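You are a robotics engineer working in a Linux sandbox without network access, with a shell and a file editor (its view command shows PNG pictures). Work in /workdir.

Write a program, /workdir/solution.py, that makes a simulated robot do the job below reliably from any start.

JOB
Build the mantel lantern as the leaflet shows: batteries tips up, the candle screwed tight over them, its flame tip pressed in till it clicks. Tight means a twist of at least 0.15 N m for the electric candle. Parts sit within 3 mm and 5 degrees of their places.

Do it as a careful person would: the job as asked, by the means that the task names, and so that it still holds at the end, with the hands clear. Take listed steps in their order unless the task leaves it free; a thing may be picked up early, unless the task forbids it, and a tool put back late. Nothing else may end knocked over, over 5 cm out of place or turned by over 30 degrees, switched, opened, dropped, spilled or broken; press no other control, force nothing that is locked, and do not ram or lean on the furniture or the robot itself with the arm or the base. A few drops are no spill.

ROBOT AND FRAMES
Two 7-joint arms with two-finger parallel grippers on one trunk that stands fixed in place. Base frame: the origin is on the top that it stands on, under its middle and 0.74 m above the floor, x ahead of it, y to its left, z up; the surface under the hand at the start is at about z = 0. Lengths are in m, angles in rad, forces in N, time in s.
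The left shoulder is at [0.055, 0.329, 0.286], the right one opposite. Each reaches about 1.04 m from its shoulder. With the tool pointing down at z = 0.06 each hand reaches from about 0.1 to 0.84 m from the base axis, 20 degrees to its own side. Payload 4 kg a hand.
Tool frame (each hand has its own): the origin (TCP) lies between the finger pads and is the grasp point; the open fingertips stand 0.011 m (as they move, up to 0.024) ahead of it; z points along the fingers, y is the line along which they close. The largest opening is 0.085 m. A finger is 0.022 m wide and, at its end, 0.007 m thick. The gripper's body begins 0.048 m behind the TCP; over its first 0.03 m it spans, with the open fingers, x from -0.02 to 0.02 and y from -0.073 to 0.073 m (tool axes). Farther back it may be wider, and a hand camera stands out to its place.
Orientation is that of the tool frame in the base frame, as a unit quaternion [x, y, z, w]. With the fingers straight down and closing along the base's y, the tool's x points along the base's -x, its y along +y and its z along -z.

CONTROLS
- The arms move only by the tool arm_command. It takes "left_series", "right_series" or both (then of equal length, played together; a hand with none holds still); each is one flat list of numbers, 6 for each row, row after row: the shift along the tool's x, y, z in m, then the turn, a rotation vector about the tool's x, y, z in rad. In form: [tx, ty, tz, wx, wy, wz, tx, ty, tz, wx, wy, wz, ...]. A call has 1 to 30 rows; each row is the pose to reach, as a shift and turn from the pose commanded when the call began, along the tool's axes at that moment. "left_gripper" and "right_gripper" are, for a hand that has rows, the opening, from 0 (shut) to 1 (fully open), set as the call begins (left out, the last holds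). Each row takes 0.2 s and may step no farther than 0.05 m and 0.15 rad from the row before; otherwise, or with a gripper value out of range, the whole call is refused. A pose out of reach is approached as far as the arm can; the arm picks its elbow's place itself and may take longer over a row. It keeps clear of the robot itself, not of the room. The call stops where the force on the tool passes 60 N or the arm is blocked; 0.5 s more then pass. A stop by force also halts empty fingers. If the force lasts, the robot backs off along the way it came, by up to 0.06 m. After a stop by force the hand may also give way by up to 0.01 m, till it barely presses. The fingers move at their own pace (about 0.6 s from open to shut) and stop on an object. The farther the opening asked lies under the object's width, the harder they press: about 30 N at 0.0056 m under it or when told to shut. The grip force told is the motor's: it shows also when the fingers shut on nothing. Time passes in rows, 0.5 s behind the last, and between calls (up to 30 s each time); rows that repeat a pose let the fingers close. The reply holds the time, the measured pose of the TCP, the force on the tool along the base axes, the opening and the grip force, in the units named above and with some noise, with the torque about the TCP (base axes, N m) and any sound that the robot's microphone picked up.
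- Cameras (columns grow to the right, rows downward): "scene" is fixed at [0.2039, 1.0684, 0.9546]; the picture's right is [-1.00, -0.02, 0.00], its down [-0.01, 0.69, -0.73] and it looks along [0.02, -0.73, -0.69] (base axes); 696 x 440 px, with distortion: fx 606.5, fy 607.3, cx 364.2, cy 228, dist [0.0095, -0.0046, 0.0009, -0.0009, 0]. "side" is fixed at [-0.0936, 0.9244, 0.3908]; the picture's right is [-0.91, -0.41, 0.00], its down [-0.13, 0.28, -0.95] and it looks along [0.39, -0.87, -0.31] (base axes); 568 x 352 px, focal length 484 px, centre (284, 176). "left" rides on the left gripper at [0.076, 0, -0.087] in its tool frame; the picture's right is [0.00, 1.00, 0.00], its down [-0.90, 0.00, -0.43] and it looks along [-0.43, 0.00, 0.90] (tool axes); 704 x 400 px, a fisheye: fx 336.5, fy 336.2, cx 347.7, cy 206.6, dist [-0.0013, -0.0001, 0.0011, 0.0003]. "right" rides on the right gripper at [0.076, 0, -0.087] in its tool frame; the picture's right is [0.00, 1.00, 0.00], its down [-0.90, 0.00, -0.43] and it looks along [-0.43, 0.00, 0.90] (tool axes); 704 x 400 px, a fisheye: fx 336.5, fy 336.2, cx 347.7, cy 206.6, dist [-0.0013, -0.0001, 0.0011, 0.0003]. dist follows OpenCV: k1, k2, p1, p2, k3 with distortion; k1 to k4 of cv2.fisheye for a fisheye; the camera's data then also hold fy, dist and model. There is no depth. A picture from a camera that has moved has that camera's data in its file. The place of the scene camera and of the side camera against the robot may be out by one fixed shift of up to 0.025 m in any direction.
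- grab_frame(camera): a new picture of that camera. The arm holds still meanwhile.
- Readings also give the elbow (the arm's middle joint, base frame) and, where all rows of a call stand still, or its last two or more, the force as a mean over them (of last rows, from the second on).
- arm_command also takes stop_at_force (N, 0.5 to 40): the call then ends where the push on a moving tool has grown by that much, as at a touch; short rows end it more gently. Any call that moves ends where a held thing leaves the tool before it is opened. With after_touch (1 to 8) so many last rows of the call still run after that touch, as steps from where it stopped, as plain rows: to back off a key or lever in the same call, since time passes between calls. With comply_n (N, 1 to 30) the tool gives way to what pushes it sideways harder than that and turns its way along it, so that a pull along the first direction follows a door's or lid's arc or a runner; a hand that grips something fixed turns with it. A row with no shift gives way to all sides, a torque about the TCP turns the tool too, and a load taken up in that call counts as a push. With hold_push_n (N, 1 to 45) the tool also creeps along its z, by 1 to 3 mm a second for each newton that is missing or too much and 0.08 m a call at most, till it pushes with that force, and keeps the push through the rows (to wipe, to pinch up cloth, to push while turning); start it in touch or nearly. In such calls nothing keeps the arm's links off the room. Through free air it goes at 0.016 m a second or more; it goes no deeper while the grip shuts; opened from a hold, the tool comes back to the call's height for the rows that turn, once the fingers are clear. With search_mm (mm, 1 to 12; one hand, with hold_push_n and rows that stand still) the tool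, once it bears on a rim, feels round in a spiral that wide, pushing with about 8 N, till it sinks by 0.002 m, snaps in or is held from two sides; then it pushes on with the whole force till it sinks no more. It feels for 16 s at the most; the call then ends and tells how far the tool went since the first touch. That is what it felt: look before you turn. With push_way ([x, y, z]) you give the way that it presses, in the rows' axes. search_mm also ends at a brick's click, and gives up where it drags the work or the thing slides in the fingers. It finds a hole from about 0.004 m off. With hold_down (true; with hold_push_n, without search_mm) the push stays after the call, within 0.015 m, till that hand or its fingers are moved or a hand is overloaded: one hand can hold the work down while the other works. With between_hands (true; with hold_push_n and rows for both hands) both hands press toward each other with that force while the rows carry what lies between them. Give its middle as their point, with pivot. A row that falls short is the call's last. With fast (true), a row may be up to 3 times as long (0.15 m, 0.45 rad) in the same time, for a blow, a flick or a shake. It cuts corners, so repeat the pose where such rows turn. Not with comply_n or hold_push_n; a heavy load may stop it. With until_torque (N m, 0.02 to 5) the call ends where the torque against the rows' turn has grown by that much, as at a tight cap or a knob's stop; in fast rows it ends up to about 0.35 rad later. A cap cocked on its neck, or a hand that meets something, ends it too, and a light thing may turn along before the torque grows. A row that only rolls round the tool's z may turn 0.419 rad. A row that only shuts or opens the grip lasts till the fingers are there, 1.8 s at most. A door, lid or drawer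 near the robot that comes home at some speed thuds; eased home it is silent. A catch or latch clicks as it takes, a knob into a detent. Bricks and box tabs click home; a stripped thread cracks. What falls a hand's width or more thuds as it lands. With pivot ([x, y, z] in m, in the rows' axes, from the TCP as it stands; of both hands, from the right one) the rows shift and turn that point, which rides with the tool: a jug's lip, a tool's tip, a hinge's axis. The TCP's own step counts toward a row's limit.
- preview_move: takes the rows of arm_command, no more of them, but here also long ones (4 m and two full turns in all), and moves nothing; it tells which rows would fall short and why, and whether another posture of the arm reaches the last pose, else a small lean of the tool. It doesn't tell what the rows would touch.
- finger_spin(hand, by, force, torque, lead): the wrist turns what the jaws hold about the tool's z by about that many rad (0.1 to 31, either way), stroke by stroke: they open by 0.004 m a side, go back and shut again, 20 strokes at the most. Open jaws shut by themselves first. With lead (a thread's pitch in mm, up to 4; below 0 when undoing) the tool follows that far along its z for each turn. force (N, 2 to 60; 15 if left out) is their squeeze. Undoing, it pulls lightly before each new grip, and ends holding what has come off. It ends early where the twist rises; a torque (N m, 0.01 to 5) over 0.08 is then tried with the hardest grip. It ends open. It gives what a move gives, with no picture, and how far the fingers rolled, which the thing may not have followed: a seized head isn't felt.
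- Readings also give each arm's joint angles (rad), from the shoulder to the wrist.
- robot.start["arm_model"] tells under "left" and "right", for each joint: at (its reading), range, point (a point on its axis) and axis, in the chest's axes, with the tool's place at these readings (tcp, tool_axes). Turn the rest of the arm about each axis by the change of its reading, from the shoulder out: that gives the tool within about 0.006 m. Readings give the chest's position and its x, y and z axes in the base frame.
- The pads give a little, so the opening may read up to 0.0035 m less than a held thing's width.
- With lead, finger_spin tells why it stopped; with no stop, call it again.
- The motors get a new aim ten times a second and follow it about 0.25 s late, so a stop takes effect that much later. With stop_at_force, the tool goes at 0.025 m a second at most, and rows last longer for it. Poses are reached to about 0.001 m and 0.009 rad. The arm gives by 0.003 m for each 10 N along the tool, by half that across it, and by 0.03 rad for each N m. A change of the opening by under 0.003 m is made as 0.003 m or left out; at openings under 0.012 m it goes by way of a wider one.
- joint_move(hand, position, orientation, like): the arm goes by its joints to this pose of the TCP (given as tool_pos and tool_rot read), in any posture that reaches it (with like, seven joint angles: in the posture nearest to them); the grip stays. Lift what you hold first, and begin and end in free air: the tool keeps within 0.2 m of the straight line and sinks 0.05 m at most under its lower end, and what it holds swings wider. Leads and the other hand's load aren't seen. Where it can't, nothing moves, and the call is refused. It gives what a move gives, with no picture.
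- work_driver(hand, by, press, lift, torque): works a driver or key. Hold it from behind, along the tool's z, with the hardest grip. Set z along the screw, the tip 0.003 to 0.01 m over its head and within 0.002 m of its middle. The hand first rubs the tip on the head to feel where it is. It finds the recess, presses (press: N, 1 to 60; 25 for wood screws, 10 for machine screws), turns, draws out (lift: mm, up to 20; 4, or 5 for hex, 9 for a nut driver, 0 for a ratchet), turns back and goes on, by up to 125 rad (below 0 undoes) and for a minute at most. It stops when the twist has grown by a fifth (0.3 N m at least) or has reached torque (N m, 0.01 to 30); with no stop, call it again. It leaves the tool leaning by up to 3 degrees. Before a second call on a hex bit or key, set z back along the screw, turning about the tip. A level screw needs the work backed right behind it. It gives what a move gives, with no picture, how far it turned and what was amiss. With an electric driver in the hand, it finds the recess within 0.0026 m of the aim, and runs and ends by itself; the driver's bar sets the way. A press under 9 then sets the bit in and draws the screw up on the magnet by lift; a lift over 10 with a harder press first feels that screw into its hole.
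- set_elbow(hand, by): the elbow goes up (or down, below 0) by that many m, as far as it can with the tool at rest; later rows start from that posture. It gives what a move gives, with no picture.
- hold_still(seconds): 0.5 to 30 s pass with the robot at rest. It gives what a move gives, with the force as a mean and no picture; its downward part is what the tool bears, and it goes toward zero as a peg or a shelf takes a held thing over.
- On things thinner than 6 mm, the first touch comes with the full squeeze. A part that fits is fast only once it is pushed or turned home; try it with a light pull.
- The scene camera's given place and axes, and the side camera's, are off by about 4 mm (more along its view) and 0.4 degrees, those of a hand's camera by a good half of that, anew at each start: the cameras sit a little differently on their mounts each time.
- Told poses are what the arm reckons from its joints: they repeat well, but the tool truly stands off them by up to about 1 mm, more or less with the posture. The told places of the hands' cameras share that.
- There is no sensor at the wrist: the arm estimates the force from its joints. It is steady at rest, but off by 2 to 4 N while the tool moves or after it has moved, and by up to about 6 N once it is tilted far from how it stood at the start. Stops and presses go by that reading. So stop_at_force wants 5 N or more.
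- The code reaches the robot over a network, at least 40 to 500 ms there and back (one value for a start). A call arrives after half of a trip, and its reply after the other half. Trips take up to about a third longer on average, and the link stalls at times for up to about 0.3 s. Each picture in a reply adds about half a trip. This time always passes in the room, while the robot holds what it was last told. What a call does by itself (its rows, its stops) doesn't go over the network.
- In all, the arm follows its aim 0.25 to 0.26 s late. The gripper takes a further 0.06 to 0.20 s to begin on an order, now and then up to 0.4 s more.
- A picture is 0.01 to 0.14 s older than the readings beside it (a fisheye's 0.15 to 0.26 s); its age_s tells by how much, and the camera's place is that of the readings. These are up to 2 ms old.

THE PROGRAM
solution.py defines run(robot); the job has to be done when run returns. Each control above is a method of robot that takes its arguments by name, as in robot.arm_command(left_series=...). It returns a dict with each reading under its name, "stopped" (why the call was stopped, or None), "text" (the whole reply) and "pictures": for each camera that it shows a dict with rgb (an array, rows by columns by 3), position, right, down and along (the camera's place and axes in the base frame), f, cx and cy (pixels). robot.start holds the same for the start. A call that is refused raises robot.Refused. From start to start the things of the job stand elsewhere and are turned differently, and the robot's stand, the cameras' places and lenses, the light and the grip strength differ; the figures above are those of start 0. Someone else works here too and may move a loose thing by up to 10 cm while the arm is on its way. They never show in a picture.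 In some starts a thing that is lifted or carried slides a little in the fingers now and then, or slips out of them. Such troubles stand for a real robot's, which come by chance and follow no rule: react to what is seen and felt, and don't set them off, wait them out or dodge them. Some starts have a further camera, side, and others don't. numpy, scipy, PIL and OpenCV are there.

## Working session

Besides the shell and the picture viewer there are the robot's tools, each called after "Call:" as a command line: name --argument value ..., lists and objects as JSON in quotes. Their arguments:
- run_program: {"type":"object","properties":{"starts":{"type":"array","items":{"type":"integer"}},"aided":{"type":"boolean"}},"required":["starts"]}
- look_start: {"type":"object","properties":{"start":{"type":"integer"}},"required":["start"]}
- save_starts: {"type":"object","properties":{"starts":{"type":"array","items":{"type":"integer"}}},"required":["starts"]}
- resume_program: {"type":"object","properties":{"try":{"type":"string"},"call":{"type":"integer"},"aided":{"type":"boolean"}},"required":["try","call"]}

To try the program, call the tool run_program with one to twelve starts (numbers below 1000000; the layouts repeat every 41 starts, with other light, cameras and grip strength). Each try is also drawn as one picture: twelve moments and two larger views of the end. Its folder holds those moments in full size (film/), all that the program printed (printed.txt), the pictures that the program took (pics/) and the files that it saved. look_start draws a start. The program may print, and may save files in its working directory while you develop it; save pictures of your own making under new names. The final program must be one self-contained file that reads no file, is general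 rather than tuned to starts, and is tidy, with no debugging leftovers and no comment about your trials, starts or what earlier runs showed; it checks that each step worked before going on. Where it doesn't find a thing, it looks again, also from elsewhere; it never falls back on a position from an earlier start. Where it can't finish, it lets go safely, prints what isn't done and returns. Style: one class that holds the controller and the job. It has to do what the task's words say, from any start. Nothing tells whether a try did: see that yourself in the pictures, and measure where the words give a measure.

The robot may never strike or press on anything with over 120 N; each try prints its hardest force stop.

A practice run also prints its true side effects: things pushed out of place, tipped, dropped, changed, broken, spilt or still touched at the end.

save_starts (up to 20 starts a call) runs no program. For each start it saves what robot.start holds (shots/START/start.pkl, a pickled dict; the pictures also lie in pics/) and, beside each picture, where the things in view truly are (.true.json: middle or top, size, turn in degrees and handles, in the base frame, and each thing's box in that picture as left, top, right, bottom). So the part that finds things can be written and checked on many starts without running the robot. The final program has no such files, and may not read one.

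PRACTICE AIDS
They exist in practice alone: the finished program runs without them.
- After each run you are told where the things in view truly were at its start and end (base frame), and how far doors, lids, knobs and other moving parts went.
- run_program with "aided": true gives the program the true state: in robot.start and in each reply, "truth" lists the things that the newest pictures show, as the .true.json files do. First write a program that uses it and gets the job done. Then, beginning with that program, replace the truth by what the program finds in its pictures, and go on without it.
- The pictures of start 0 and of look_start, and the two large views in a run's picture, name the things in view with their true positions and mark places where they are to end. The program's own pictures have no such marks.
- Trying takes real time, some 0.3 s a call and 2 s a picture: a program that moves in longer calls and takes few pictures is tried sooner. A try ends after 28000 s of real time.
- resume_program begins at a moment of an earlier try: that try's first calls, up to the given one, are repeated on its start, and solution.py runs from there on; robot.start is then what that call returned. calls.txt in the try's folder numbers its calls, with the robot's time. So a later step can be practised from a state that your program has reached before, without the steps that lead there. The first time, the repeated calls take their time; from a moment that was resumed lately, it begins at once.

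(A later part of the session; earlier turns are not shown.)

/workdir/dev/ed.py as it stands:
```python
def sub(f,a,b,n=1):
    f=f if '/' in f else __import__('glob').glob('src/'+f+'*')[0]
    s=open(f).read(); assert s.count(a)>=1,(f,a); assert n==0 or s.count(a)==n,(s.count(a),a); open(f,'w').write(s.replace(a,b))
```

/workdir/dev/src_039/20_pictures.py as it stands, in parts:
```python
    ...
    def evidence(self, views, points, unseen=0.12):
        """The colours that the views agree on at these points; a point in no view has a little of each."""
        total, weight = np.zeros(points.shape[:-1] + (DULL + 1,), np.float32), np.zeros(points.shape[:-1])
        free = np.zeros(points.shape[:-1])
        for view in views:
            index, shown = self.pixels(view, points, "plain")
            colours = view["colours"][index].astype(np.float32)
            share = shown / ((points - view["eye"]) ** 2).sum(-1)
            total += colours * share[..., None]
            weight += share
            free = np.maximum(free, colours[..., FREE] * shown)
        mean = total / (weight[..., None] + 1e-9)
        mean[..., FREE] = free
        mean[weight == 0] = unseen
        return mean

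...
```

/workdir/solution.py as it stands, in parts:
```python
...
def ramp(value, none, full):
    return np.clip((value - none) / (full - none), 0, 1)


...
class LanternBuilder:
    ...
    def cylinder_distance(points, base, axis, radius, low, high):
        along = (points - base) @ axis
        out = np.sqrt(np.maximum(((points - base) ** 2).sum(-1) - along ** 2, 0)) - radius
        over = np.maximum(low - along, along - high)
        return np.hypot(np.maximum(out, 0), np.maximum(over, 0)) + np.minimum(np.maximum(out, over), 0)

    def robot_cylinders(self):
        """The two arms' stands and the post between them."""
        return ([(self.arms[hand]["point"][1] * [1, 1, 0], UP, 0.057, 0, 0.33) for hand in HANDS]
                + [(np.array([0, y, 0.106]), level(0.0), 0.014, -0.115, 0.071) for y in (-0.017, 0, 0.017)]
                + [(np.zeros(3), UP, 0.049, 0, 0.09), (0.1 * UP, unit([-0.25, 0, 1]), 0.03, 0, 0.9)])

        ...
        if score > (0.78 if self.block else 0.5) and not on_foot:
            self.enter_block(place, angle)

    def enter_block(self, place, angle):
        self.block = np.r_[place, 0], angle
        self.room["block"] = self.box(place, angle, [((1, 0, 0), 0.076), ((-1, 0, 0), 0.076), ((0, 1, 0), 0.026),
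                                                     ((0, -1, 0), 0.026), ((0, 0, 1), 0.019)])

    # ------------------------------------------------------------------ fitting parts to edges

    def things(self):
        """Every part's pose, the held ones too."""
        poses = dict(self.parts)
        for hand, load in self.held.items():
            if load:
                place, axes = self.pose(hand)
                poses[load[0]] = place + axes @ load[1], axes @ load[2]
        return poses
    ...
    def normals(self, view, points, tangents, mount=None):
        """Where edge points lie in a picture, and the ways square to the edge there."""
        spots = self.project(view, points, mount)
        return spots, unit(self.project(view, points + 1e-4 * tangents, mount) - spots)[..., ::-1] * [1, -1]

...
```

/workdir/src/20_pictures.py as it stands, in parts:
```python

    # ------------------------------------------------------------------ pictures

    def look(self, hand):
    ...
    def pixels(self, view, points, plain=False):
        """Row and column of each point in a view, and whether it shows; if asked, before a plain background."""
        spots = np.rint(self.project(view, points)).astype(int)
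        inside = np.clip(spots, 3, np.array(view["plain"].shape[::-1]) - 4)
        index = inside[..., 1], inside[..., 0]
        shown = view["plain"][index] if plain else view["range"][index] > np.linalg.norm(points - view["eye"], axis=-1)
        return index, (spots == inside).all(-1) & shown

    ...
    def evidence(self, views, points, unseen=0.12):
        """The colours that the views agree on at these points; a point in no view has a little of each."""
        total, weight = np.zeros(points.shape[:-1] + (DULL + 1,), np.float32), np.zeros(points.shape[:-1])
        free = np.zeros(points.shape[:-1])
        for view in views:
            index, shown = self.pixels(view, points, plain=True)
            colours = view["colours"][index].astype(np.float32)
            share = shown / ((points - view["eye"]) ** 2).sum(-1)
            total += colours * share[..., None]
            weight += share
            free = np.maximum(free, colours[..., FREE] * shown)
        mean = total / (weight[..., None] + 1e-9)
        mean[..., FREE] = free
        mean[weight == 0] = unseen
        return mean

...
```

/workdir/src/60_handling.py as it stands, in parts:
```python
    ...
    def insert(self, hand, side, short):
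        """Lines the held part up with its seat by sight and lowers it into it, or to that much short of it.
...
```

```bash
cd /workdir; cat src/10_motion.py
```

```text
class LanternBuilder:
    """Sees with the hands' cameras, plans clear moves for both arms, and builds the lantern step by step."""

    def __init__(self, robot):
        self.robot = robot
        self.state = dict(robot.start)
        self.random = np.random.default_rng(0)
        self.arms = {hand: self.read_arm(hand) for hand in HANDS}
        self.mount = {hand: np.zeros(6) for hand in HANDS}   # how each hand camera sits off its told place
        self.calibrated = set()
        self.rays, self.wood = {}, {}
        self.parts = {}                                      # name -> (base, axis) of what is not in a hand
        self.seated = []                                     # the parts that are built in
        self.missing = {}                                    # name -> where to look for it first
        self.bore_angle, self.bores_known = 0.0, False
        self.block, self.block_shifted = None, False         # the parts block's place and angle
        self.restless = 0.0                                  # how far plans vary after a setback
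        self.blocked = []                                    # (hand, side) that did not serve to seat the present part
        self.held = {hand: None for hand in HANDS}           # (name, base, axis) in the tool frame
        self.room = {"unseen": self.convex([UP, -level(0.0)], [0.27, -0.12]),      # guesses till the first look
                     "ahead": self.convex([-level(0.0)], [-0.7]),
                     "left": self.convex([[0, -1, 0]], [-0.48]), "right": self.convex([[0, 1, 0]], [-0.48])}

    # ------------------------------------------------------------------ controls

    def note(self, *words):
        np.set_printoptions(suppress=True, linewidth=200)
        print(f"[{self.state['time']:.0f}]", *(np.round(np.hstack(w), 4) if isinstance(w, (tuple, np.ndarray)) else round(float(w), 4) if isinstance(w, (float, np.floating)) else w for w in words), file=open("log.txt", "a"))

    def dump(self, view):
        import pickle
        self.views = getattr(self, "views", 0) + 1
        keep = {k: getattr(self, k) for k in ("mount", "calibrated", "parts", "held", "seated", "room", "bore_angle", "bores_known", "missing", "wood")}
        keep["state"] = {k: v for k, v in self.state.items() if k != "pictures"}
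        keep["hand"] = view["hand"]
        pickle.dump(keep, open(f"view_{self.views:03d}.pkl", "wb"))
        self.note("view", self.views, view["hand"])

    def send(self, control, **arguments):
        reply = getattr(self.robot, control)(**arguments)
        self.state.update(reply)
        if reply.get("heard") or reply.get("stopped") and "force on the tool changed" not in reply["stopped"]:
            self.note("!!", control, reply.get("heard"), reply.get("stopped"))
        return reply

    def pose(self, hand):
        return (np.array(self.state[hand + "_tool_pos"]),
                Rotation.from_quat(self.state[hand + "_tool_rot"]).as_matrix())

    def joints(self, hand):
        return np.array(self.state[hand + "_joint angles"])

    def opening(self, hand):
        return self.state[hand + "_grip_width"]

    def in_hands(self):
        return [load[0] for load in self.held.values() if load]

    def move(self, hand, place=None, axes=None, opening=None, step=0.03, rest=0, **options):
        """One straight move of the tool; gives the reply."""
        here, now = self.pose(hand)
        shift = np.zeros(3) if place is None else now.T @ (place - here)
        turn = np.zeros(3) if axes is None else Rotation.from_matrix(now.T @ axes).as_rotvec()
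        count = math.ceil(max(np.linalg.norm(shift) / step, np.linalg.norm(turn) / 0.14, 1))
        count = min(count, 30 - rest)
        shares = np.minimum(np.arange(1, count + rest + 1) / count, 1)
        options[hand + "_series"] = np.outer(shares, np.r_[shift, turn]).ravel().tolist()
        if opening is not None:
            options[hand + "_gripper"] = float(np.clip(opening / FULL_OPEN, 0, 1))
        reply = self.send("arm_command", **options)
        self.check_hold()
        return reply

    def reach(self, hand, place, axes=None, within=0.002, **options):
        """A straight move through free air, corrected till the tool is there."""
        for _ in range(4):
            reply = self.move(hand, place, axes, **options)
            miss = np.linalg.norm(self.pose(hand)[0] - place)
            if reply["stopped"] or miss > 0.012:
                raise Setback(f"the {hand} hand did not get to its pose")
            if miss < within:
                break

    def check_hold(self):
        for hand, load in self.held.items():
            if load and self.opening(hand) < width_of(load) - 0.007:
                self.held[hand], self.missing[load[0]] = None, self.pose(hand)[0]
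                raise Setback(f"the {load[0]} slipped out of the fingers")

    # ------------------------------------------------------------------ kinematics

    def read_arm(self, hand):
        """The arm's joint axes in the base frame, and a stock of postures to start searches from."""
        model = self.state["arm_model"][hand]
        chest, origin = np.array(self.state["chest axes"]).T, np.array(self.state["chest position"])
        arm = {"at": np.array(model["at"]), "range": np.array(model["range"]).T,
               "point": np.array(model["point"]) @ chest.T + origin, "axis": unit(np.array(model["axis"]) @ chest.T),
               "tcp": chest @ model["tcp"] + origin,
               "axes": Rotation.from_matrix(chest @ np.array(model["tool_axes"]).T).as_matrix()}
        stock = self.random.uniform([-2.4, -0.4, -1.0, 0.1, -2.9, -2, -3], [2.4, 1.8, 1.0, 2.5, 2.9, 2, 3], (200000, 7))
        place, axes = self.forward(arm, stock)[:2]
        useful = (axes[:, 2, 2] < 0.3) & (place[:, 2] > -0.05) & (place[:, 2] < 0.55) & (place[:, 0] > -0.15)
        arm["stock"], arm["index"] = stock[useful], cKDTree(self.pose_key(place[useful], axes[useful]))
        return arm

    @staticmethod
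    def pose_key(place, axes):
        return np.hstack([place - 0.31 * axes[:, :, 2], 0.25 * axes[:, :, 2], 0.12 * axes[:, :, 0]])

    @staticmethod
    def forward(arm, postures):
        """Tool place, tool axes, joint points and joint axes for rows of joint angles."""
        turn, shift = np.tile(np.eye(3), (len(postures), 1, 1)), np.zeros((len(postures), 3))
        points, axes = [], []
        for point, axis, angle in zip(arm["point"], arm["axis"], (postures - arm["at"]).T[:, :, None, None]):
            points.append(turn @ point + shift)
            axes.append(turn @ axis)
            cross = np.cross(np.eye(3), axis)
            turn = turn @ (np.eye(3) + np.sin(angle) * cross + (1 - np.cos(angle)) * (cross @ cross))
            shift = points[-1] - turn @ point
        return turn @ arm["tcp"] + shift, turn @ arm["axes"], np.stack(points, 1), np.stack(axes, 1)

    def inverse(self, hand, place, axes, postures, rounds=24, relax=True):
        """Postures near the given ones that reach the poses, and whether they do."""
        arm = self.arms[hand]
        low, high = arm["range"]
        postures = np.array(postures, float)
        for left in range(rounds, -1, -1):
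            tcp, now, points, ways = self.forward(arm, postures)
            error = np.hstack([place - tcp, 0.3 * Rotation.from_matrix(axes @ now.transpose(0, 2, 1)).as_rotvec()])
            if not left:
                return postures, np.linalg.norm(error, axis=1) < 0.002
            wish = np.zeros_like(postures)
            if relax and left > 5:
                wish = -0.5 * ((2 * postures - low - high) / (high - low)) ** 7
                wish[:, 2] -= 0.25 * postures[:, 2]
            gain = np.concatenate([np.cross(ways, tcp[:, None] - points), 0.3 * ways], 2)
            jacobian = gain.transpose(0, 2, 1)
            need = error[..., None] - jacobian @ wish[..., None]
            change = wish + (gain @ np.linalg.solve(jacobian @ gain + 3e-4 * np.eye(6), need))[..., 0]
            change /= np.maximum(1, np.abs(change).max(1, keepdims=True) / 0.5)
            postures = np.clip(postures + change, low + 0.06, high - 0.06)

    def strain(self, hand, postures):
        """A cost for joints near their ends, a straight wrist and an elbow swung far out."""
        low, high = self.arms[hand]["range"]
        margin = np.minimum(postures - low, high - postures)
        return (12 * (np.maximum(0, 0.45 - margin) ** 2).sum(1) + 8 * np.maximum(0, 0.35 - np.abs(postures[:, 5])) ** 2
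                + 0.15 * postures[:, 2] ** 2 + 0.02 * postures[:, 4] ** 2)

    # ------------------------------------------------------------------ clearance

    @staticmethod
    def convex(normals, offsets):
        return np.array(normals, float), np.array(offsets, float)

    @staticmethod
    def finger_reach(opening):
        """How far the fingertips stand ahead of the TCP."""
        return 0.024 - 0.057 * (1 - math.sqrt(1 - ((opening / 2 - 0.006) / 0.057) ** 2))

    def hand_balls(self, opening, load=None):
        """Balls (x, y, z, radius) in the tool frame that stand for the hand and for what it holds."""
        tip, half = self.finger_reach(opening), opening / 2
        finger = [(x, half + 0.0035, tip - 0.003, 0.004) for x in (-0.0075, 0, 0.0075)]
        finger += [(x, half + 0.004, tip - 0.012, 0.005) for x in (-0.0065, 0.0065)]
        finger += [(x, half + 0.0065, tip - 0.023, 0.0075) for x in (-0.005, 0.005)]
        finger += [(0, half + 0.011, tip - 0.036, 0.013), (0, half + 0.014, tip - 0.053, 0.019),
                   (0, 0.03 + 0.27 * opening, -0.062, 0.023), (0, 0.04, -0.09, 0.025), (0.052, 0.024, -0.172, 0.032)]
        balls = finger + [(x, -y, z, r) for x, y, z, r in finger]
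        balls += [(0, 0, -0.085, 0.04), (0, 0, -0.12, 0.043), (0.078, 0, -0.097, 0.028), (0.05, 0, -0.125, 0.025)]
        balls += [(0, 0, z, 0.05) for z in (-0.16, -0.2, -0.24, -0.275, -0.31)]
        if load:
            name, base, axis = load
            for radius, low, high in SOLID[kind_of(name)]:
                inset = min(radius * 0.6, (high - low) / 2)
                balls += [(*(base + axis * s), radius) for s in np.linspace(low + inset, high - inset, 3)]
        return np.array(balls)

    @staticmethod
    def link_balls(points):
        """Balls along the upper arm and the forearm."""
        centres = [points[:, a] + share * (points[:, b] - points[:, a])
                   for a, b, shares in ((1, 3, (0.5, 0.62, 0.74, 0.86, 1)), (3, 5, (0.2, 0.4, 0.6, 0.8)))
                   for share in shares]
        return np.stack(centres, 1), np.array([0.055] * 4 + [0.078] + [0.055] * 4)

    def body_balls(self, hand, postures, opening, load=None):
        place, axes, points, _ = self.forward(self.arms[hand], postures)
        balls = self.hand_balls(opening, load)
        centres, radii = self.link_balls(points)
        return (np.concatenate([place[:, None] + balls[:, :3] @ axes.transpose(0, 2, 1), centres], 1),
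                np.r_[balls[:, 3], radii])

    @staticmethod
    def cylinder_distance(points, base, axis, radius, low, high):
        along = (points - base) @ axis
        out = np.sqrt(np.maximum(((points - base) ** 2).sum(-1) - along ** 2, 0)) - radius
        over = np.maximum(low - along, along - high)
        return np.hypot(np.maximum(out, 0), np.maximum(over, 0)) + np.minimum(np.maximum(out, over), 0)

    def robot_cylinders(self):
        """The two arms' stands and the post between them."""
        return ([(self.arms[hand]["point"][1] * [1, 1, 0], UP, 0.057, 0, 0.33) for hand in HANDS]
                + [(np.array([0, y, 0.106]), level(0.0), 0.014, -0.115, 0.071) for y in (-0.017, 0, 0.017)]
                + [(np.zeros(3), UP, 0.049, 0, 0.09), (0.1 * UP, unit([-0.25, 0, 1]), 0.03, 0, 0.9)])

    def gaps(self, centres, radii, ignore=()):
        """Each ball's distance from the room, the parts and the robot's fixed members (not from the top)."""
        gap = np.full(centres.shape[:-1], 1.0)
        for name, (normals, offsets) in self.room.items():
            if name not in ignore:
                gap = np.minimum(gap, (centres @ normals.T - offsets).max(-1))
        for name, (base, axis) in self.parts.items():
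            for solid in SOLID[kind_of(name)] if name not in ignore else ():
                gap = np.minimum(gap, self.cylinder_distance(centres, base, axis, *solid))
        for cylinder in self.robot_cylinders():
            gap = np.minimum(gap, self.cylinder_distance(centres, *cylinder) - 0.004)
        return gap - radii

    @staticmethod
    def ball_gaps(centres, radii, others, sizes):
        others, sizes = others[sizes > 0.012], sizes[sizes > 0.012]
        square = (centres ** 2).sum(-1, keepdims=True) - 2 * centres @ others.T + (others ** 2).sum(-1)
        return (np.sqrt(np.maximum(square, 0)) - sizes).min(-1) - radii

    def clearance(self, hand, postures, opening, load=None, ignore=(), alone=False):
        """The least gap of each posture; bulky members need more room than the fingers."""
        centres, radii = self.body_balls(hand, postures, opening, load)
        height = centres[..., 2] - radii
        gap = np.minimum(self.gaps(centres, radii, ignore), np.where(radii < 0.008, 8 * (height + 0.002), height))
        if not alone:
            other = other_than(hand)
            far, sizes = self.body_balls(other, self.joints(other)[None], self.opening(other), self.held[other])
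            gap = np.minimum(gap, self.ball_gaps(centres, radii, far[0], sizes) - 0.015)
        return (gap - np.where(radii > 0.045, 0.012, 0)).min(1)

    # ------------------------------------------------------------------ paths

    def postures_for(self, hand, place, axes, seeds=6):
        """Several postures for each pose: their pose numbers and the postures."""
        arm = self.arms[hand]
        near = arm["index"].query(self.pose_key(place, axes), seeds)[1]
        number = np.repeat(np.arange(len(place)), seeds)
        postures, good = self.inverse(hand, place[number], axes[number], arm["stock"][near.ravel()])
        good &= np.abs(postures[:, 2]) < 1.7
        return number[good], postures[good]

    @staticmethod
    def sampled(corners, spacing=0.05):
        """Postures along a path that is straight in the joints between its corners."""
        pieces = [np.linspace(a, b, 2 + int(np.abs((b - a) * [1, 1, 0.7, 0.8, 0.5, 0.5, 0.25]).max() / spacing))
                  for a, b in zip(corners, corners[1:])]
        return np.vstack(pieces)

    def trial_paths(self, hand, start, goal):
        """Corners of paths to try: straight, over raised ends, and by way of chance postures and places."""
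        arm, ends = self.arms[hand], np.array([start, goal])
        (low, high), (place, axes) = arm["range"], self.forward(arm, ends)[:2]
        raised = [self.inverse(hand, place + rise * UP, axes, ends, 10, False)[0] for rise in (0.05, 0.1, 0.17, 0.25)]
        paths = [[start, goal]]
        for first, last in raised:
            paths += [[start, first, goal], [start, last, goal], [start, first, last, goal]]
        shares = self.random.random((50, 1))
        seeds = start + shares * (goal - start)
        detours = self.random.uniform((-0.05, -0.15, 0), (0.3, 0.15, 0.25), (50, 3))
        aims = place[0] + shares * (place[1] - place[0]) + detours
        vias = self.inverse(hand, aims, self.forward(arm, seeds)[1], seeds, 12)[0]
        for k in range(150):
            first, last = raised[self.random.integers(4)] if self.random.random() < 0.6 else ends
            via = first + (last - first) * np.clip(self.random.normal(0.5, 0.45, 7), -0.1, 1.1)
            via = vias[k] if k < len(vias) else via + self.random.normal(0, 0.25, 7) * self.random.random()
            paths.append([start, first, np.clip(via, low + 0.1, high - 0.1), last, goal])
        return paths

    def find_path(self, hand, start, goal, opening, load=None):
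        """Corners of a short and low path clear of everything, or None."""
        arm, ends = self.arms[hand], np.array([start, goal])
        at_ends, place = self.clearance(hand, ends, opening, load) - 0.003, self.forward(arm, ends)[0]
        if at_ends[1] < min(0, self.clearance(hand, ends, opening, load, alone=True)[1]) - 0.004:
            return None
        for margin in (0.022, 0.015, 0.008, 0.008):
            ranked = []
            for path in self.trial_paths(hand, start, goal):
                postures = self.sampled(path)
                tcp = self.forward(arm, postures)[0]
                length = np.linalg.norm(np.diff(tcp, axis=0), axis=1).sum()
                length += 0.05 * np.abs(np.diff(postures, axis=0)).sum()
                ranked.append((length + 0.02 * len(path) + (3 if load else 0.5) * tcp[:, 2].max(), path, postures, tcp))
            for _, path, postures, tcp in sorted(ranked, key=lambda item: item[0]):
                need = (at_ends + 12 * margin * np.linalg.norm(tcp[:, None] - place, axis=2)).min(1).clip(None, margin)
                if all((self.clearance(hand, postures[k::4], opening, load) >= need[k::4]).all()
                       for k in (2, 0, 1, 3) if len(postures) > k):
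                    return path
        return None

    def travel(self, hand, goal):
        """Takes the arm to a posture by a clear path; tells whether there was one."""
        path = self.find_path(hand, self.joints(hand), goal, self.opening(hand), self.held[hand]) or []
        for start, end in zip(path, path[1:]):
            if np.abs(end - start).max() > 0.01:
                self.hop(hand, start, end)
        return bool(path)

    def hop(self, hand, start, end, splits=3):
        """One piece of a path; it is halved where it bends much or is refused."""
        place, axes = self.forward(self.arms[hand], np.linspace(start, end, 9))[:2]
        bend = np.linalg.norm(place - np.linspace(place[0], place[-1], 9), axis=1).max()
        if not splits or (bend < 0.12 and place[:, 2].min() > place[[0, -1], 2].min() - 0.03):
            try:
                reply = self.send("joint_move", hand=hand, position=place[-1].tolist(), like=end.tolist(),
                                  orientation=Rotation.from_matrix(axes[-1]).as_quat().tolist())
                self.check_hold()
                if reply["stopped"]:
                    raise Setback(f"the {hand} arm was stopped on its way")
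                return
            except self.robot.Refused as refusal:
                self.note("refused", hand, splits, start, end, place[0], place[-1], str(refusal))
                if not splits:
                    return self.reach(hand, place[-1], axes[-1], within=0.01)
        self.hop(hand, start, (start + end) / 2, splits - 1)
        self.hop(hand, (start + end) / 2, end, splits - 1)
```

```bash
cd /workdir; cp -r src dev/src_depthmask; python3 - <<'E'
import re,glob
good=open('dev/good_040.py').read()
# restore 20_pictures and 50_looking from the known-good file
a=good.index('\n    # ------------------------------------------------------------------ pictures')
b=good.index('\n    # ------------------------------------------------------------------ fitting parts to edges')
cur=open('src/20_pictures.py').read()
print(repr(cur[:30]))
open('src/20_pictures.py','w').write(good[a:b])
s=open('src/50_looking.py').read().replace('self.pixels(view, points, plain=True)','self.pixels(view, points, "plain")')
open('src/50_looking.py','w').write(s)
E
diff <(cat src/*.py) dev/good_040.py | head; python3 - <<'E'
import sys; sys.path.insert(0,'/workdir/dev')
import os; os.chdir('/workdir')
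from ed import sub
sub('40','''        """How badly a camera at each tool pose sees the points: cut off, hidden, or in front of the leaflet."""''','''        """How badly a camera at each tool pose sees the points: cut off, hidden, or before the leaflet or the robot."""''')
sub('40','''        return (cut + ramp(free, 0.02, -0.005) + 0.15 * ((behind @ normals.T - offsets).max(-1) < 0).any(2)).mean(1)
''','''        leaflet = ((behind @ normals.T - offsets).max(-1) < 0).any(2)
        robot = np.any([self.cylinder_distance(behind, *solid) < 0.01 for solid in self.robot_cylinders()], axis=(0, 3))
        return (cut + ramp(free, 0.02, -0.005) + 0.15 * leaflet + 0.3 * robot).mean(1)
''')
E
./build.sh; diff solution.py dev/good_040.py; cat src/60_handling.py src/70_job.py
```

```text
'\n    # -----------------------'
1170c1170
<         """How badly a camera at each tool pose sees the points: cut off, hidden, or before the leaflet or the robot."""
---
>         """How badly a camera at each tool pose sees the points: cut off, hidden, or in front of the leaflet."""
1182,1184c1182
<         leaflet = ((behind @ normals.T - offsets).max(-1) < 0).any(2)
<         robot = np.any([self.cylinder_distance(behind, *solid) < 0.01 for solid in self.robot_cylinders()], axis=(0, 3))
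<         return (cut + ramp(free, 0.02, -0.005) + 0.15 * leaflet + 0.3 * robot).mean(1)
---
>         return (cut + ramp(free, 0.02, -0.005) + 0.15 * ((behind @ normals.T - offsets).max(-1) < 0).any(2)).mean(1)

    # ------------------------------------------------------------------ handling

    def pick(self, hand, load, side, postures):
        """Takes a resting part, looking at it twice on the way."""
        name, width = load[0], width_of(load)
        self.move(hand, opening=width + PLAY)
        self.go_along(hand, postures)
        for share in (0.7, 0):
            views = [self.look(hand)]
            self.find_block(views, self.parts[name][0], 0.12)
            if share or self.best_views(views, name, self.parts[name]):
                self.confirm(name, views)
            base, axis = self.parts[name]
            place, axes = self.tool_poses(load, base, axis, side)
            balls = self.hand_balls(width + PLAY)
            if self.gaps(place + balls[:, :3] @ axes.T, balls[:, 3], [name]).min() < -0.001:
                raise Setback(f"the fingers have no room beside the {name}")
            self.reach(hand, place - 0.028 * axes[:, 2] + share * self.lookout(axes), axes, within=0.0008)
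        thin = GRIP[kind_of(name)][0] < 0.02 and abs(axis[2]) < 0.7      # the fingers then feel for the table
        self.move(hand, place - 0.004 * thin * UP, axes, step=0.002 if thin else 0.004, stop_at_force=6)
        self.note("grasp", self.pose(hand)[0] - place)
        if np.linalg.norm(self.pose(hand)[0] - place) > 0.005:
            raise Setback(f"the fingers met something on their way to the {name}")
        if thin:
            self.move(hand, self.pose(hand)[0] + 0.0012 * UP)
        self.move(hand, opening=width - PLAY)
        if not width - 0.005 < self.opening(hand) < width + 0.004:
            self.move(hand, opening=width + PLAY)
            raise Setback(f"the fingers did not close on the {name}")
        place, axes = self.pose(hand)
        own_base = (base - place) @ axes * [1, 0, 1] + load[1] * [0, 1, 0]
        self.held[hand] = name, own_base, unit(axis @ axes * [1, 0, 1]) if width == GRIP[kind_of(name)][0] else load[2]
        del self.parts[name]
        self.move(hand, place + self.lift_from(name, base, axes), step=0.015)

    def lower(self, hand, height, step, force):
        """Lowers the load's base to a height, or till it bears on something; gives the height it got to."""
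        name = self.held[hand][0]
        drop = self.things()[name][0][2] - height
        reply = self.move(hand, self.pose(hand)[0] - drop * UP, step=step, stop_at_force=force)
        self.note("lower", name, height, self.things()[name][0], reply["stopped"], np.array(self.state[hand + "_force"]))
        return self.things()[name][0][2]

    def let_go(self, hand):
        load = self.held[hand]
        self.parts[load[0]], self.held[hand] = self.things()[load[0]], None
        self.move(hand, opening=width_of(load) + 0.007)
        place, axes = self.pose(hand)
        self.move(hand, place + 0.05 * unit(UP - 2 * axes[:, 2]), step=0.015)

    def put_down(self, hand, spots=None):
        """Lays or stands the held part on a free spot of the table."""
        name, _, own_axis = load = self.held[hand]
        spots = spots or self.free_spots(name, name not in ("chimney", "roof") and own_axis[2] > -0.85)
        cost, postures, base, axis, side = self.best_spot(hand, load, spots)
        self.note("put down", name, cost, base, axis)
        if not np.isfinite(cost):
            raise Setback(f"there is no place to put the {name} down")
        self.go_along(hand, postures)
        self.reach(hand, *self.tool_poses(load, base + 0.015 * UP, axis, side))
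        self.lower(hand, base[2] - 0.004, 0.002, 5)
        self.move(hand, self.pose(hand)[0] + 0.0005 * UP)
        self.let_go(hand)
        self.parts[name] = base, axis

    def shift_block(self, name):
        """Slides the parts block 3 cm away from a part that lies against it."""
        (place, angle), middle = self.block, middle_of(name, self.parts[name])
        shifts = 0.03 * level(angle + np.arange(4) * math.pi / 2)
        outline = np.array([(x, y, 0.01) for x in np.linspace(-0.075, 0.075, 7) for y in (-0.025, 0.025)])
        outline = outline @ turned(angle * UP).T
        normals, offsets = self.room["block"]
        costs = [10 * ramp(self.gaps(place + shift + outline, 0, [name, "block"]).min(), 0.005, -0.005)
                 - 100 * min((normals @ (middle - shift) - offsets).max(), 0.035) for shift in shifts]
        shift = shifts[np.argmin(costs)]
        along, way = (a.ravel() for a in np.meshgrid((-0.03, 0, 0.03), (angle, angle + math.pi)))
        grips = place + along[:, None] * level(angle) + (self.finger_reach(0.05) + 0.005) * UP
        places = np.stack([grips + 0.05 * UP, grips, grips + shift, grips + shift + 0.05 * UP], 1)
        axes = np.repeat(hand_axes(UP, level(way), np.zeros(len(way)))[:, None], 4, 1)
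        hand, (_, grip, moved, clear), axes = self.go_with_either(places, axes, 0.075, 10 * np.abs(along), ["block"])
        self.move(hand, grip, axes[0], step=0.004, stop_at_force=6)
        if np.linalg.norm(self.pose(hand)[0] - grip) > 0.005:
            raise Setback("the fingers met something on their way to the block")
        self.move(hand, opening=0.044)
        self.block_shifted = True
        self.move(hand, moved, step=0.004, stop_at_force=12)
        self.enter_block((place + self.pose(hand)[0] - grip)[:2], angle)
        self.move(hand, opening=0.065)
        self.move(hand, clear)

    def insert(self, hand, side, short):
        """Lines the held part up with its seat by sight and lowers it into it, or to that much short of it.

        Once it has borne on the rim, it is watched from two sides and tried at places that spiral outward."""
        name, misses = self.held[hand][0], 0
        _, entry, depth = SEAT[kind_of(name)]
        for _ in range(10):
            seat = self.measure(hand, misses > 0) + 0.0004 * math.sqrt(max(misses - 1, 0)) * level(2.4 * misses)
            base = self.things()[name][0]
            over = np.r_[seat[:2], max(base[2], entry + 0.002)]
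            self.reach(hand, *self.tool_poses(self.held[hand], over, UP, side), within=0.0003)
            if base[2] > entry + 0.009:
                if self.lower(hand, entry + 0.004, 0.004, 7) > entry + 0.007:
                    self.move(hand, self.pose(hand)[0] + 0.004 * UP)
            elif np.linalg.norm((seat - base)[:2]) < 0.0025:
                goal = depth + short - 0.002 * (not short)
                height = self.lower(hand, max(entry - 0.007, goal), 0.0012, 7 + misses)
                if goal + 0.001 < height < entry - 0.004:
                    height = self.lower(hand, goal - 0.001 * (not short), 0.003, 10 + 2 * misses)
                if name == "roof" and height < entry - 0.003:
                    height = self.lower(hand, depth - 0.012, 0.0015, 20)
                if height < depth + short + (0.006 if kind_of(name) == "battery" else 0.0025):
                    return
                misses += 1
                self.move(hand, self.pose(hand)[0] + max(entry + 0.004 - height, 0.003) * UP, step=0.005)
        self.bores_known = False
        self.blocked.append((hand, side))
        raise Setback(f"the {name} did not go into its seat")

    def seat(self, hand):
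        """Puts the held part into its seat, lets it go and checks that it is there."""
        name = self.held[hand][0]
        cost, postures, side, short = self.best_seating(hand, self.held[hand])
        if not np.isfinite(cost):
            self.put_down(hand)
            raise Setback(f"the {name} cannot be seated from this grip")
        try:
            self.go_along(hand, postures, SEAT[kind_of(name)][0] + 0.03)
        except Setback:
            if self.held[hand]:
                self.blocked.append((hand, side))
            raise
        self.insert(hand, side, short)
        self.let_go(hand)
        self.accept(hand, name)

    def accept(self, hand, name, least=0.4):
        """Counts a part as built in if the two cameras show it in its seat."""
        seat = self.seat_of(name)
        self.parts[name] = seat + 0.002 * (name == "flame") * UP, UP
        excess = self.inspect(hand, name, least) - seat[2]
        self.parts[name][0][2] = seat[2] + excess * (excess > 0.001)
        if excess > PROUD.get(kind_of(name), 0.003):
            raise Setback(f"the {name} is not down in its seat")
        self.seated.append(name)

    def recheck(self, name):
        """Looks, from above, at a part that may be on the lantern but was not seen to go into its seat."""
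        top = self.parts[name][0][2] + LENGTH[kind_of(name)]
        hand, _ = self.above(name, (top + 0.09, top + 0.07), 0.06)
        with contextlib.suppress(Setback):
            self.accept(hand, name, 0.56)
        if name in self.missing:
            raise Setback(f"the {name} is not on the lantern")

    def above(self, name, heights, opening, rolls=()):
        """Takes an empty hand, pointing down, above a built-in part; gives the hand and its axes."""
        stops = [(height, 0) for height in heights] + [(heights[-1], roll) for roll in rolls]
        first = hand_axes(UP, level(np.radians(np.arange(0, 360, 15))), np.zeros(24))
        places = np.tile([self.parts[name][0] * [1, 1, 0] + height * UP for height, _ in stops], (24, 1, 1))
        axes = np.stack([first @ turned(roll * UP) for _, roll in stops], 1)
        hand, _, axes = self.go_with_either(places, axes, opening, ignore=self.seated, watched=heights[-1])
        return hand, axes[0]

    def tighten(self):
        """Screws the candle down till the twist is well over what counts as tight."""
        hand, axes = self.above("candle", (0.16, 0.095), 0.066, (1.5, 3.0, 4.5))
        self.inspect(hand, "candle")
        place = self.parts["candle"][0] * [1, 1, 0]
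        self.reach(hand, place + 0.13 * UP, axes, within=0.0006)
        if self.move(hand, place + 0.095 * UP, axes, step=0.005, stop_at_force=7)["stopped"]:
            raise Setback("the fingers met something on their way round the candle")
        reply = self.send("finger_spin", hand=hand, by=16, force=15, torque=TIGHT, lead=2)
        self.note("spin", reply["fingers rolled"], reply["strokes"], self.pose(hand)[0], self.joints(hand)[6])
        self.move(hand, opening=0.06)
        self.move(hand, self.pose(hand)[0] + 0.06 * UP)
        self.parts["candle"] = place + 0.021 * UP, UP
        height = self.inspect(hand, "candle")
        if "rose to the torque" not in (reply["stopped"] or "") or height > SCREWED_DOWN + 0.002:
            raise Setback("the candle is not yet tight")
        self.parts["candle"] = self.parts["candle"][0] * [1, 1, 0] + SCREWED_DOWN * UP, UP

    def press(self, name):
        """Presses a part with one fingertip, harder and harder till it is home; the flame tip has to click."""
        seat = SEAT[kind_of(name)][2]
        depth = seat + LENGTH[kind_of(name)] + self.finger_reach(0)
        hand, axes = self.above(name, (depth + 0.047, depth), 0.0)
        height = self.inspect(hand, name)
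        home = self.seat_of(name) * [1, 1, 0] + depth * UP + 0.003 * axes[:, 1]
        self.reach(hand, home + (0.013 + height - seat) * UP, axes, within=0.0005)
        for past in (0.004, 0.007, 0.01, 0.013, 0.016):       # the arm gives by 3 mm for each 10 N
            reply = self.move(hand, home - past * UP, axes, step=0.0012, stop_at_force=40)
            left = self.pose(hand)[0][2] - depth
            self.note("press", past, self.pose(hand)[0] - home, self.state[hand + "_force"], reply.get("heard"))
            hard = reply["stopped"] or self.state[hand + "_force"][2] > 45
            if reply.get("heard") or hard or name != "flame" and left < 0:
                break
        self.move(hand, self.pose(hand)[0] + 0.05 * UP)
        self.parts[name][0][2] = seat
        height = self.inspect(hand, name)
        if height > seat + (0.004 if name == "flame" else 0.002) or abs(left) > 0.003:
            self.parts[name][0][2] = height
            if kind_of(name) == "battery":                    # it is wedged and has to come out again
                self.seated.remove(name)
                self.take(name)
            raise Setback(f"the {name} is not pressed home")

    # ------------------------------------------------------------------ the job

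    def take(self, name):
        """Gets a part into a hand in a grip that can seat it, if need be by way of a better spot; gives the hand."""
        plan = self.plan_pick(name, self.best_seating)
        if not plan and self.blocked:
            self.blocked.clear()
            plan = self.plan_pick(name, self.best_seating)
        if not plan and name == "chimney" and self.parts[name][1][2] < 0.7:       # either end may be its top
            self.parts[name] = end_for_end(name, self.parts[name])
            plan = self.plan_pick(name, self.best_seating)
        if not plan and self.block and not self.block_shifted:
            block = self.room.pop("block")
            hindered = self.plan_pick(name, self.best_seating)
            self.room["block"] = block
            if hindered:
                self.shift_block(name)
                plan = self.plan_pick(name, self.best_seating)
        if not plan:
            spots = self.free_spots(name, name not in ("chimney", "roof"))
            detour = self.plan_pick(name, lambda hand, load: self.best_spot(hand, load, spots), makeshift=True)
            if detour:
                self.pick(*detour)
                self.put_down(detour[0], spots)
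                plan = self.plan_pick(name, self.best_seating)
        if not plan:
            raise Setback(f"the {name} cannot be taken")
        self.pick(*plan)
        return plan[0]

    def install(self, name):
        """One step of the leaflet."""
        holder = next((hand for hand in HANDS if self.held[hand]), None)
        for lost in ("foot", name):
            if lost in self.missing:
                self.search(lost)
        if kind_of(name) == "battery" and not self.bores_known:
            self.calibrate(other_than(holder))
        if name not in self.seated and not holder and self.on_lantern(self.parts[name][0]):
            self.recheck(name)
        if name not in self.seated:
            self.seat(holder or self.take(name))
        if name == "candle":
            self.tighten()
        elif name == "flame" or kind_of(name) in PROUD and self.parts[name][0][2] > self.seat_of(name)[2]:
            self.press(name)

    def prepare(self, hand):
        if "foot" in self.missing:
            self.search("foot")
        self.calibrate(hand)

    def order_batteries(self):
        """A battery that lies needs a level hand, for which there is more room while the holder is empty."""
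        first, second = STEPS[:2]
        if first not in self.missing and second not in self.missing and abs(self.parts[second][1][2]) < 0.7:
            self.parts[first], self.parts[second] = self.parts[second], self.parts[first]

    def withdraw(self):
        """Backs each hand away from whatever it is close to, and the arms from each other."""
        for hand in HANDS:
            if self.clearance(hand, self.joints(hand)[None], self.opening(hand), self.held[hand])[0] < 0.008:
                place, axes = self.pose(hand)
                self.move(hand, place + 0.04 * (UP if self.held[hand] else unit(UP - 2 * axes[:, 2])), step=0.015)
        for hand in sorted(HANDS, key=lambda hand: not self.held[hand]):
            if self.gap_between(hand, [self.joints(hand)], self.joints(other_than(hand))[None])[0] < 0.055:
                with contextlib.suppress(Setback):
                    self.make_room(hand, [self.joints(hand)])

    def persist(self, step, *arguments, tries=12):
        """Tries a step till it works, a little differently after each setback."""
        self.blocked.clear()
        for tried in range(tries):
            self.restless = min(0.2 * tried, 1.5)
            try:
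                if tried:
                    self.withdraw()
                return step(*arguments)
            except (Setback, self.robot.Refused) as setback:
                print("Setback:", setback)
                self.note("Setback:", setback)
                reason = setback
        raise Setback(reason)

    def clear_hands(self):
        """Puts down whatever is still held, and lifts a hand that is next to the table or the lantern."""
        for hand in HANDS:
            if self.held[hand]:
                self.put_down(hand)
            place = self.pose(hand)[0]
            if place[2] < 0.06 or "foot" in self.parts and self.on_lantern(place, 0.08):
                self.move(hand, place + 0.06 * UP)

    def build(self):
        """The whole job, in the leaflet's order."""
        left = list(STEPS)
        try:
            self.persist(self.survey)
            for hand in HANDS:
                self.persist(self.prepare, hand)
            self.order_batteries()
            while left:
                self.persist(self.install, left[0])
                left.pop(0)
            print("The lantern is built.")
        except Setback as setback:
            print(f"Not done: {', '.join(left)} ({setback}).")
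        try:
            self.persist(self.clear_hands, tries=3)
        except Setback as setback:
            print(f"The hands are not clear ({setback}).")


def run(robot):
    LanternBuilder(robot).build()
```

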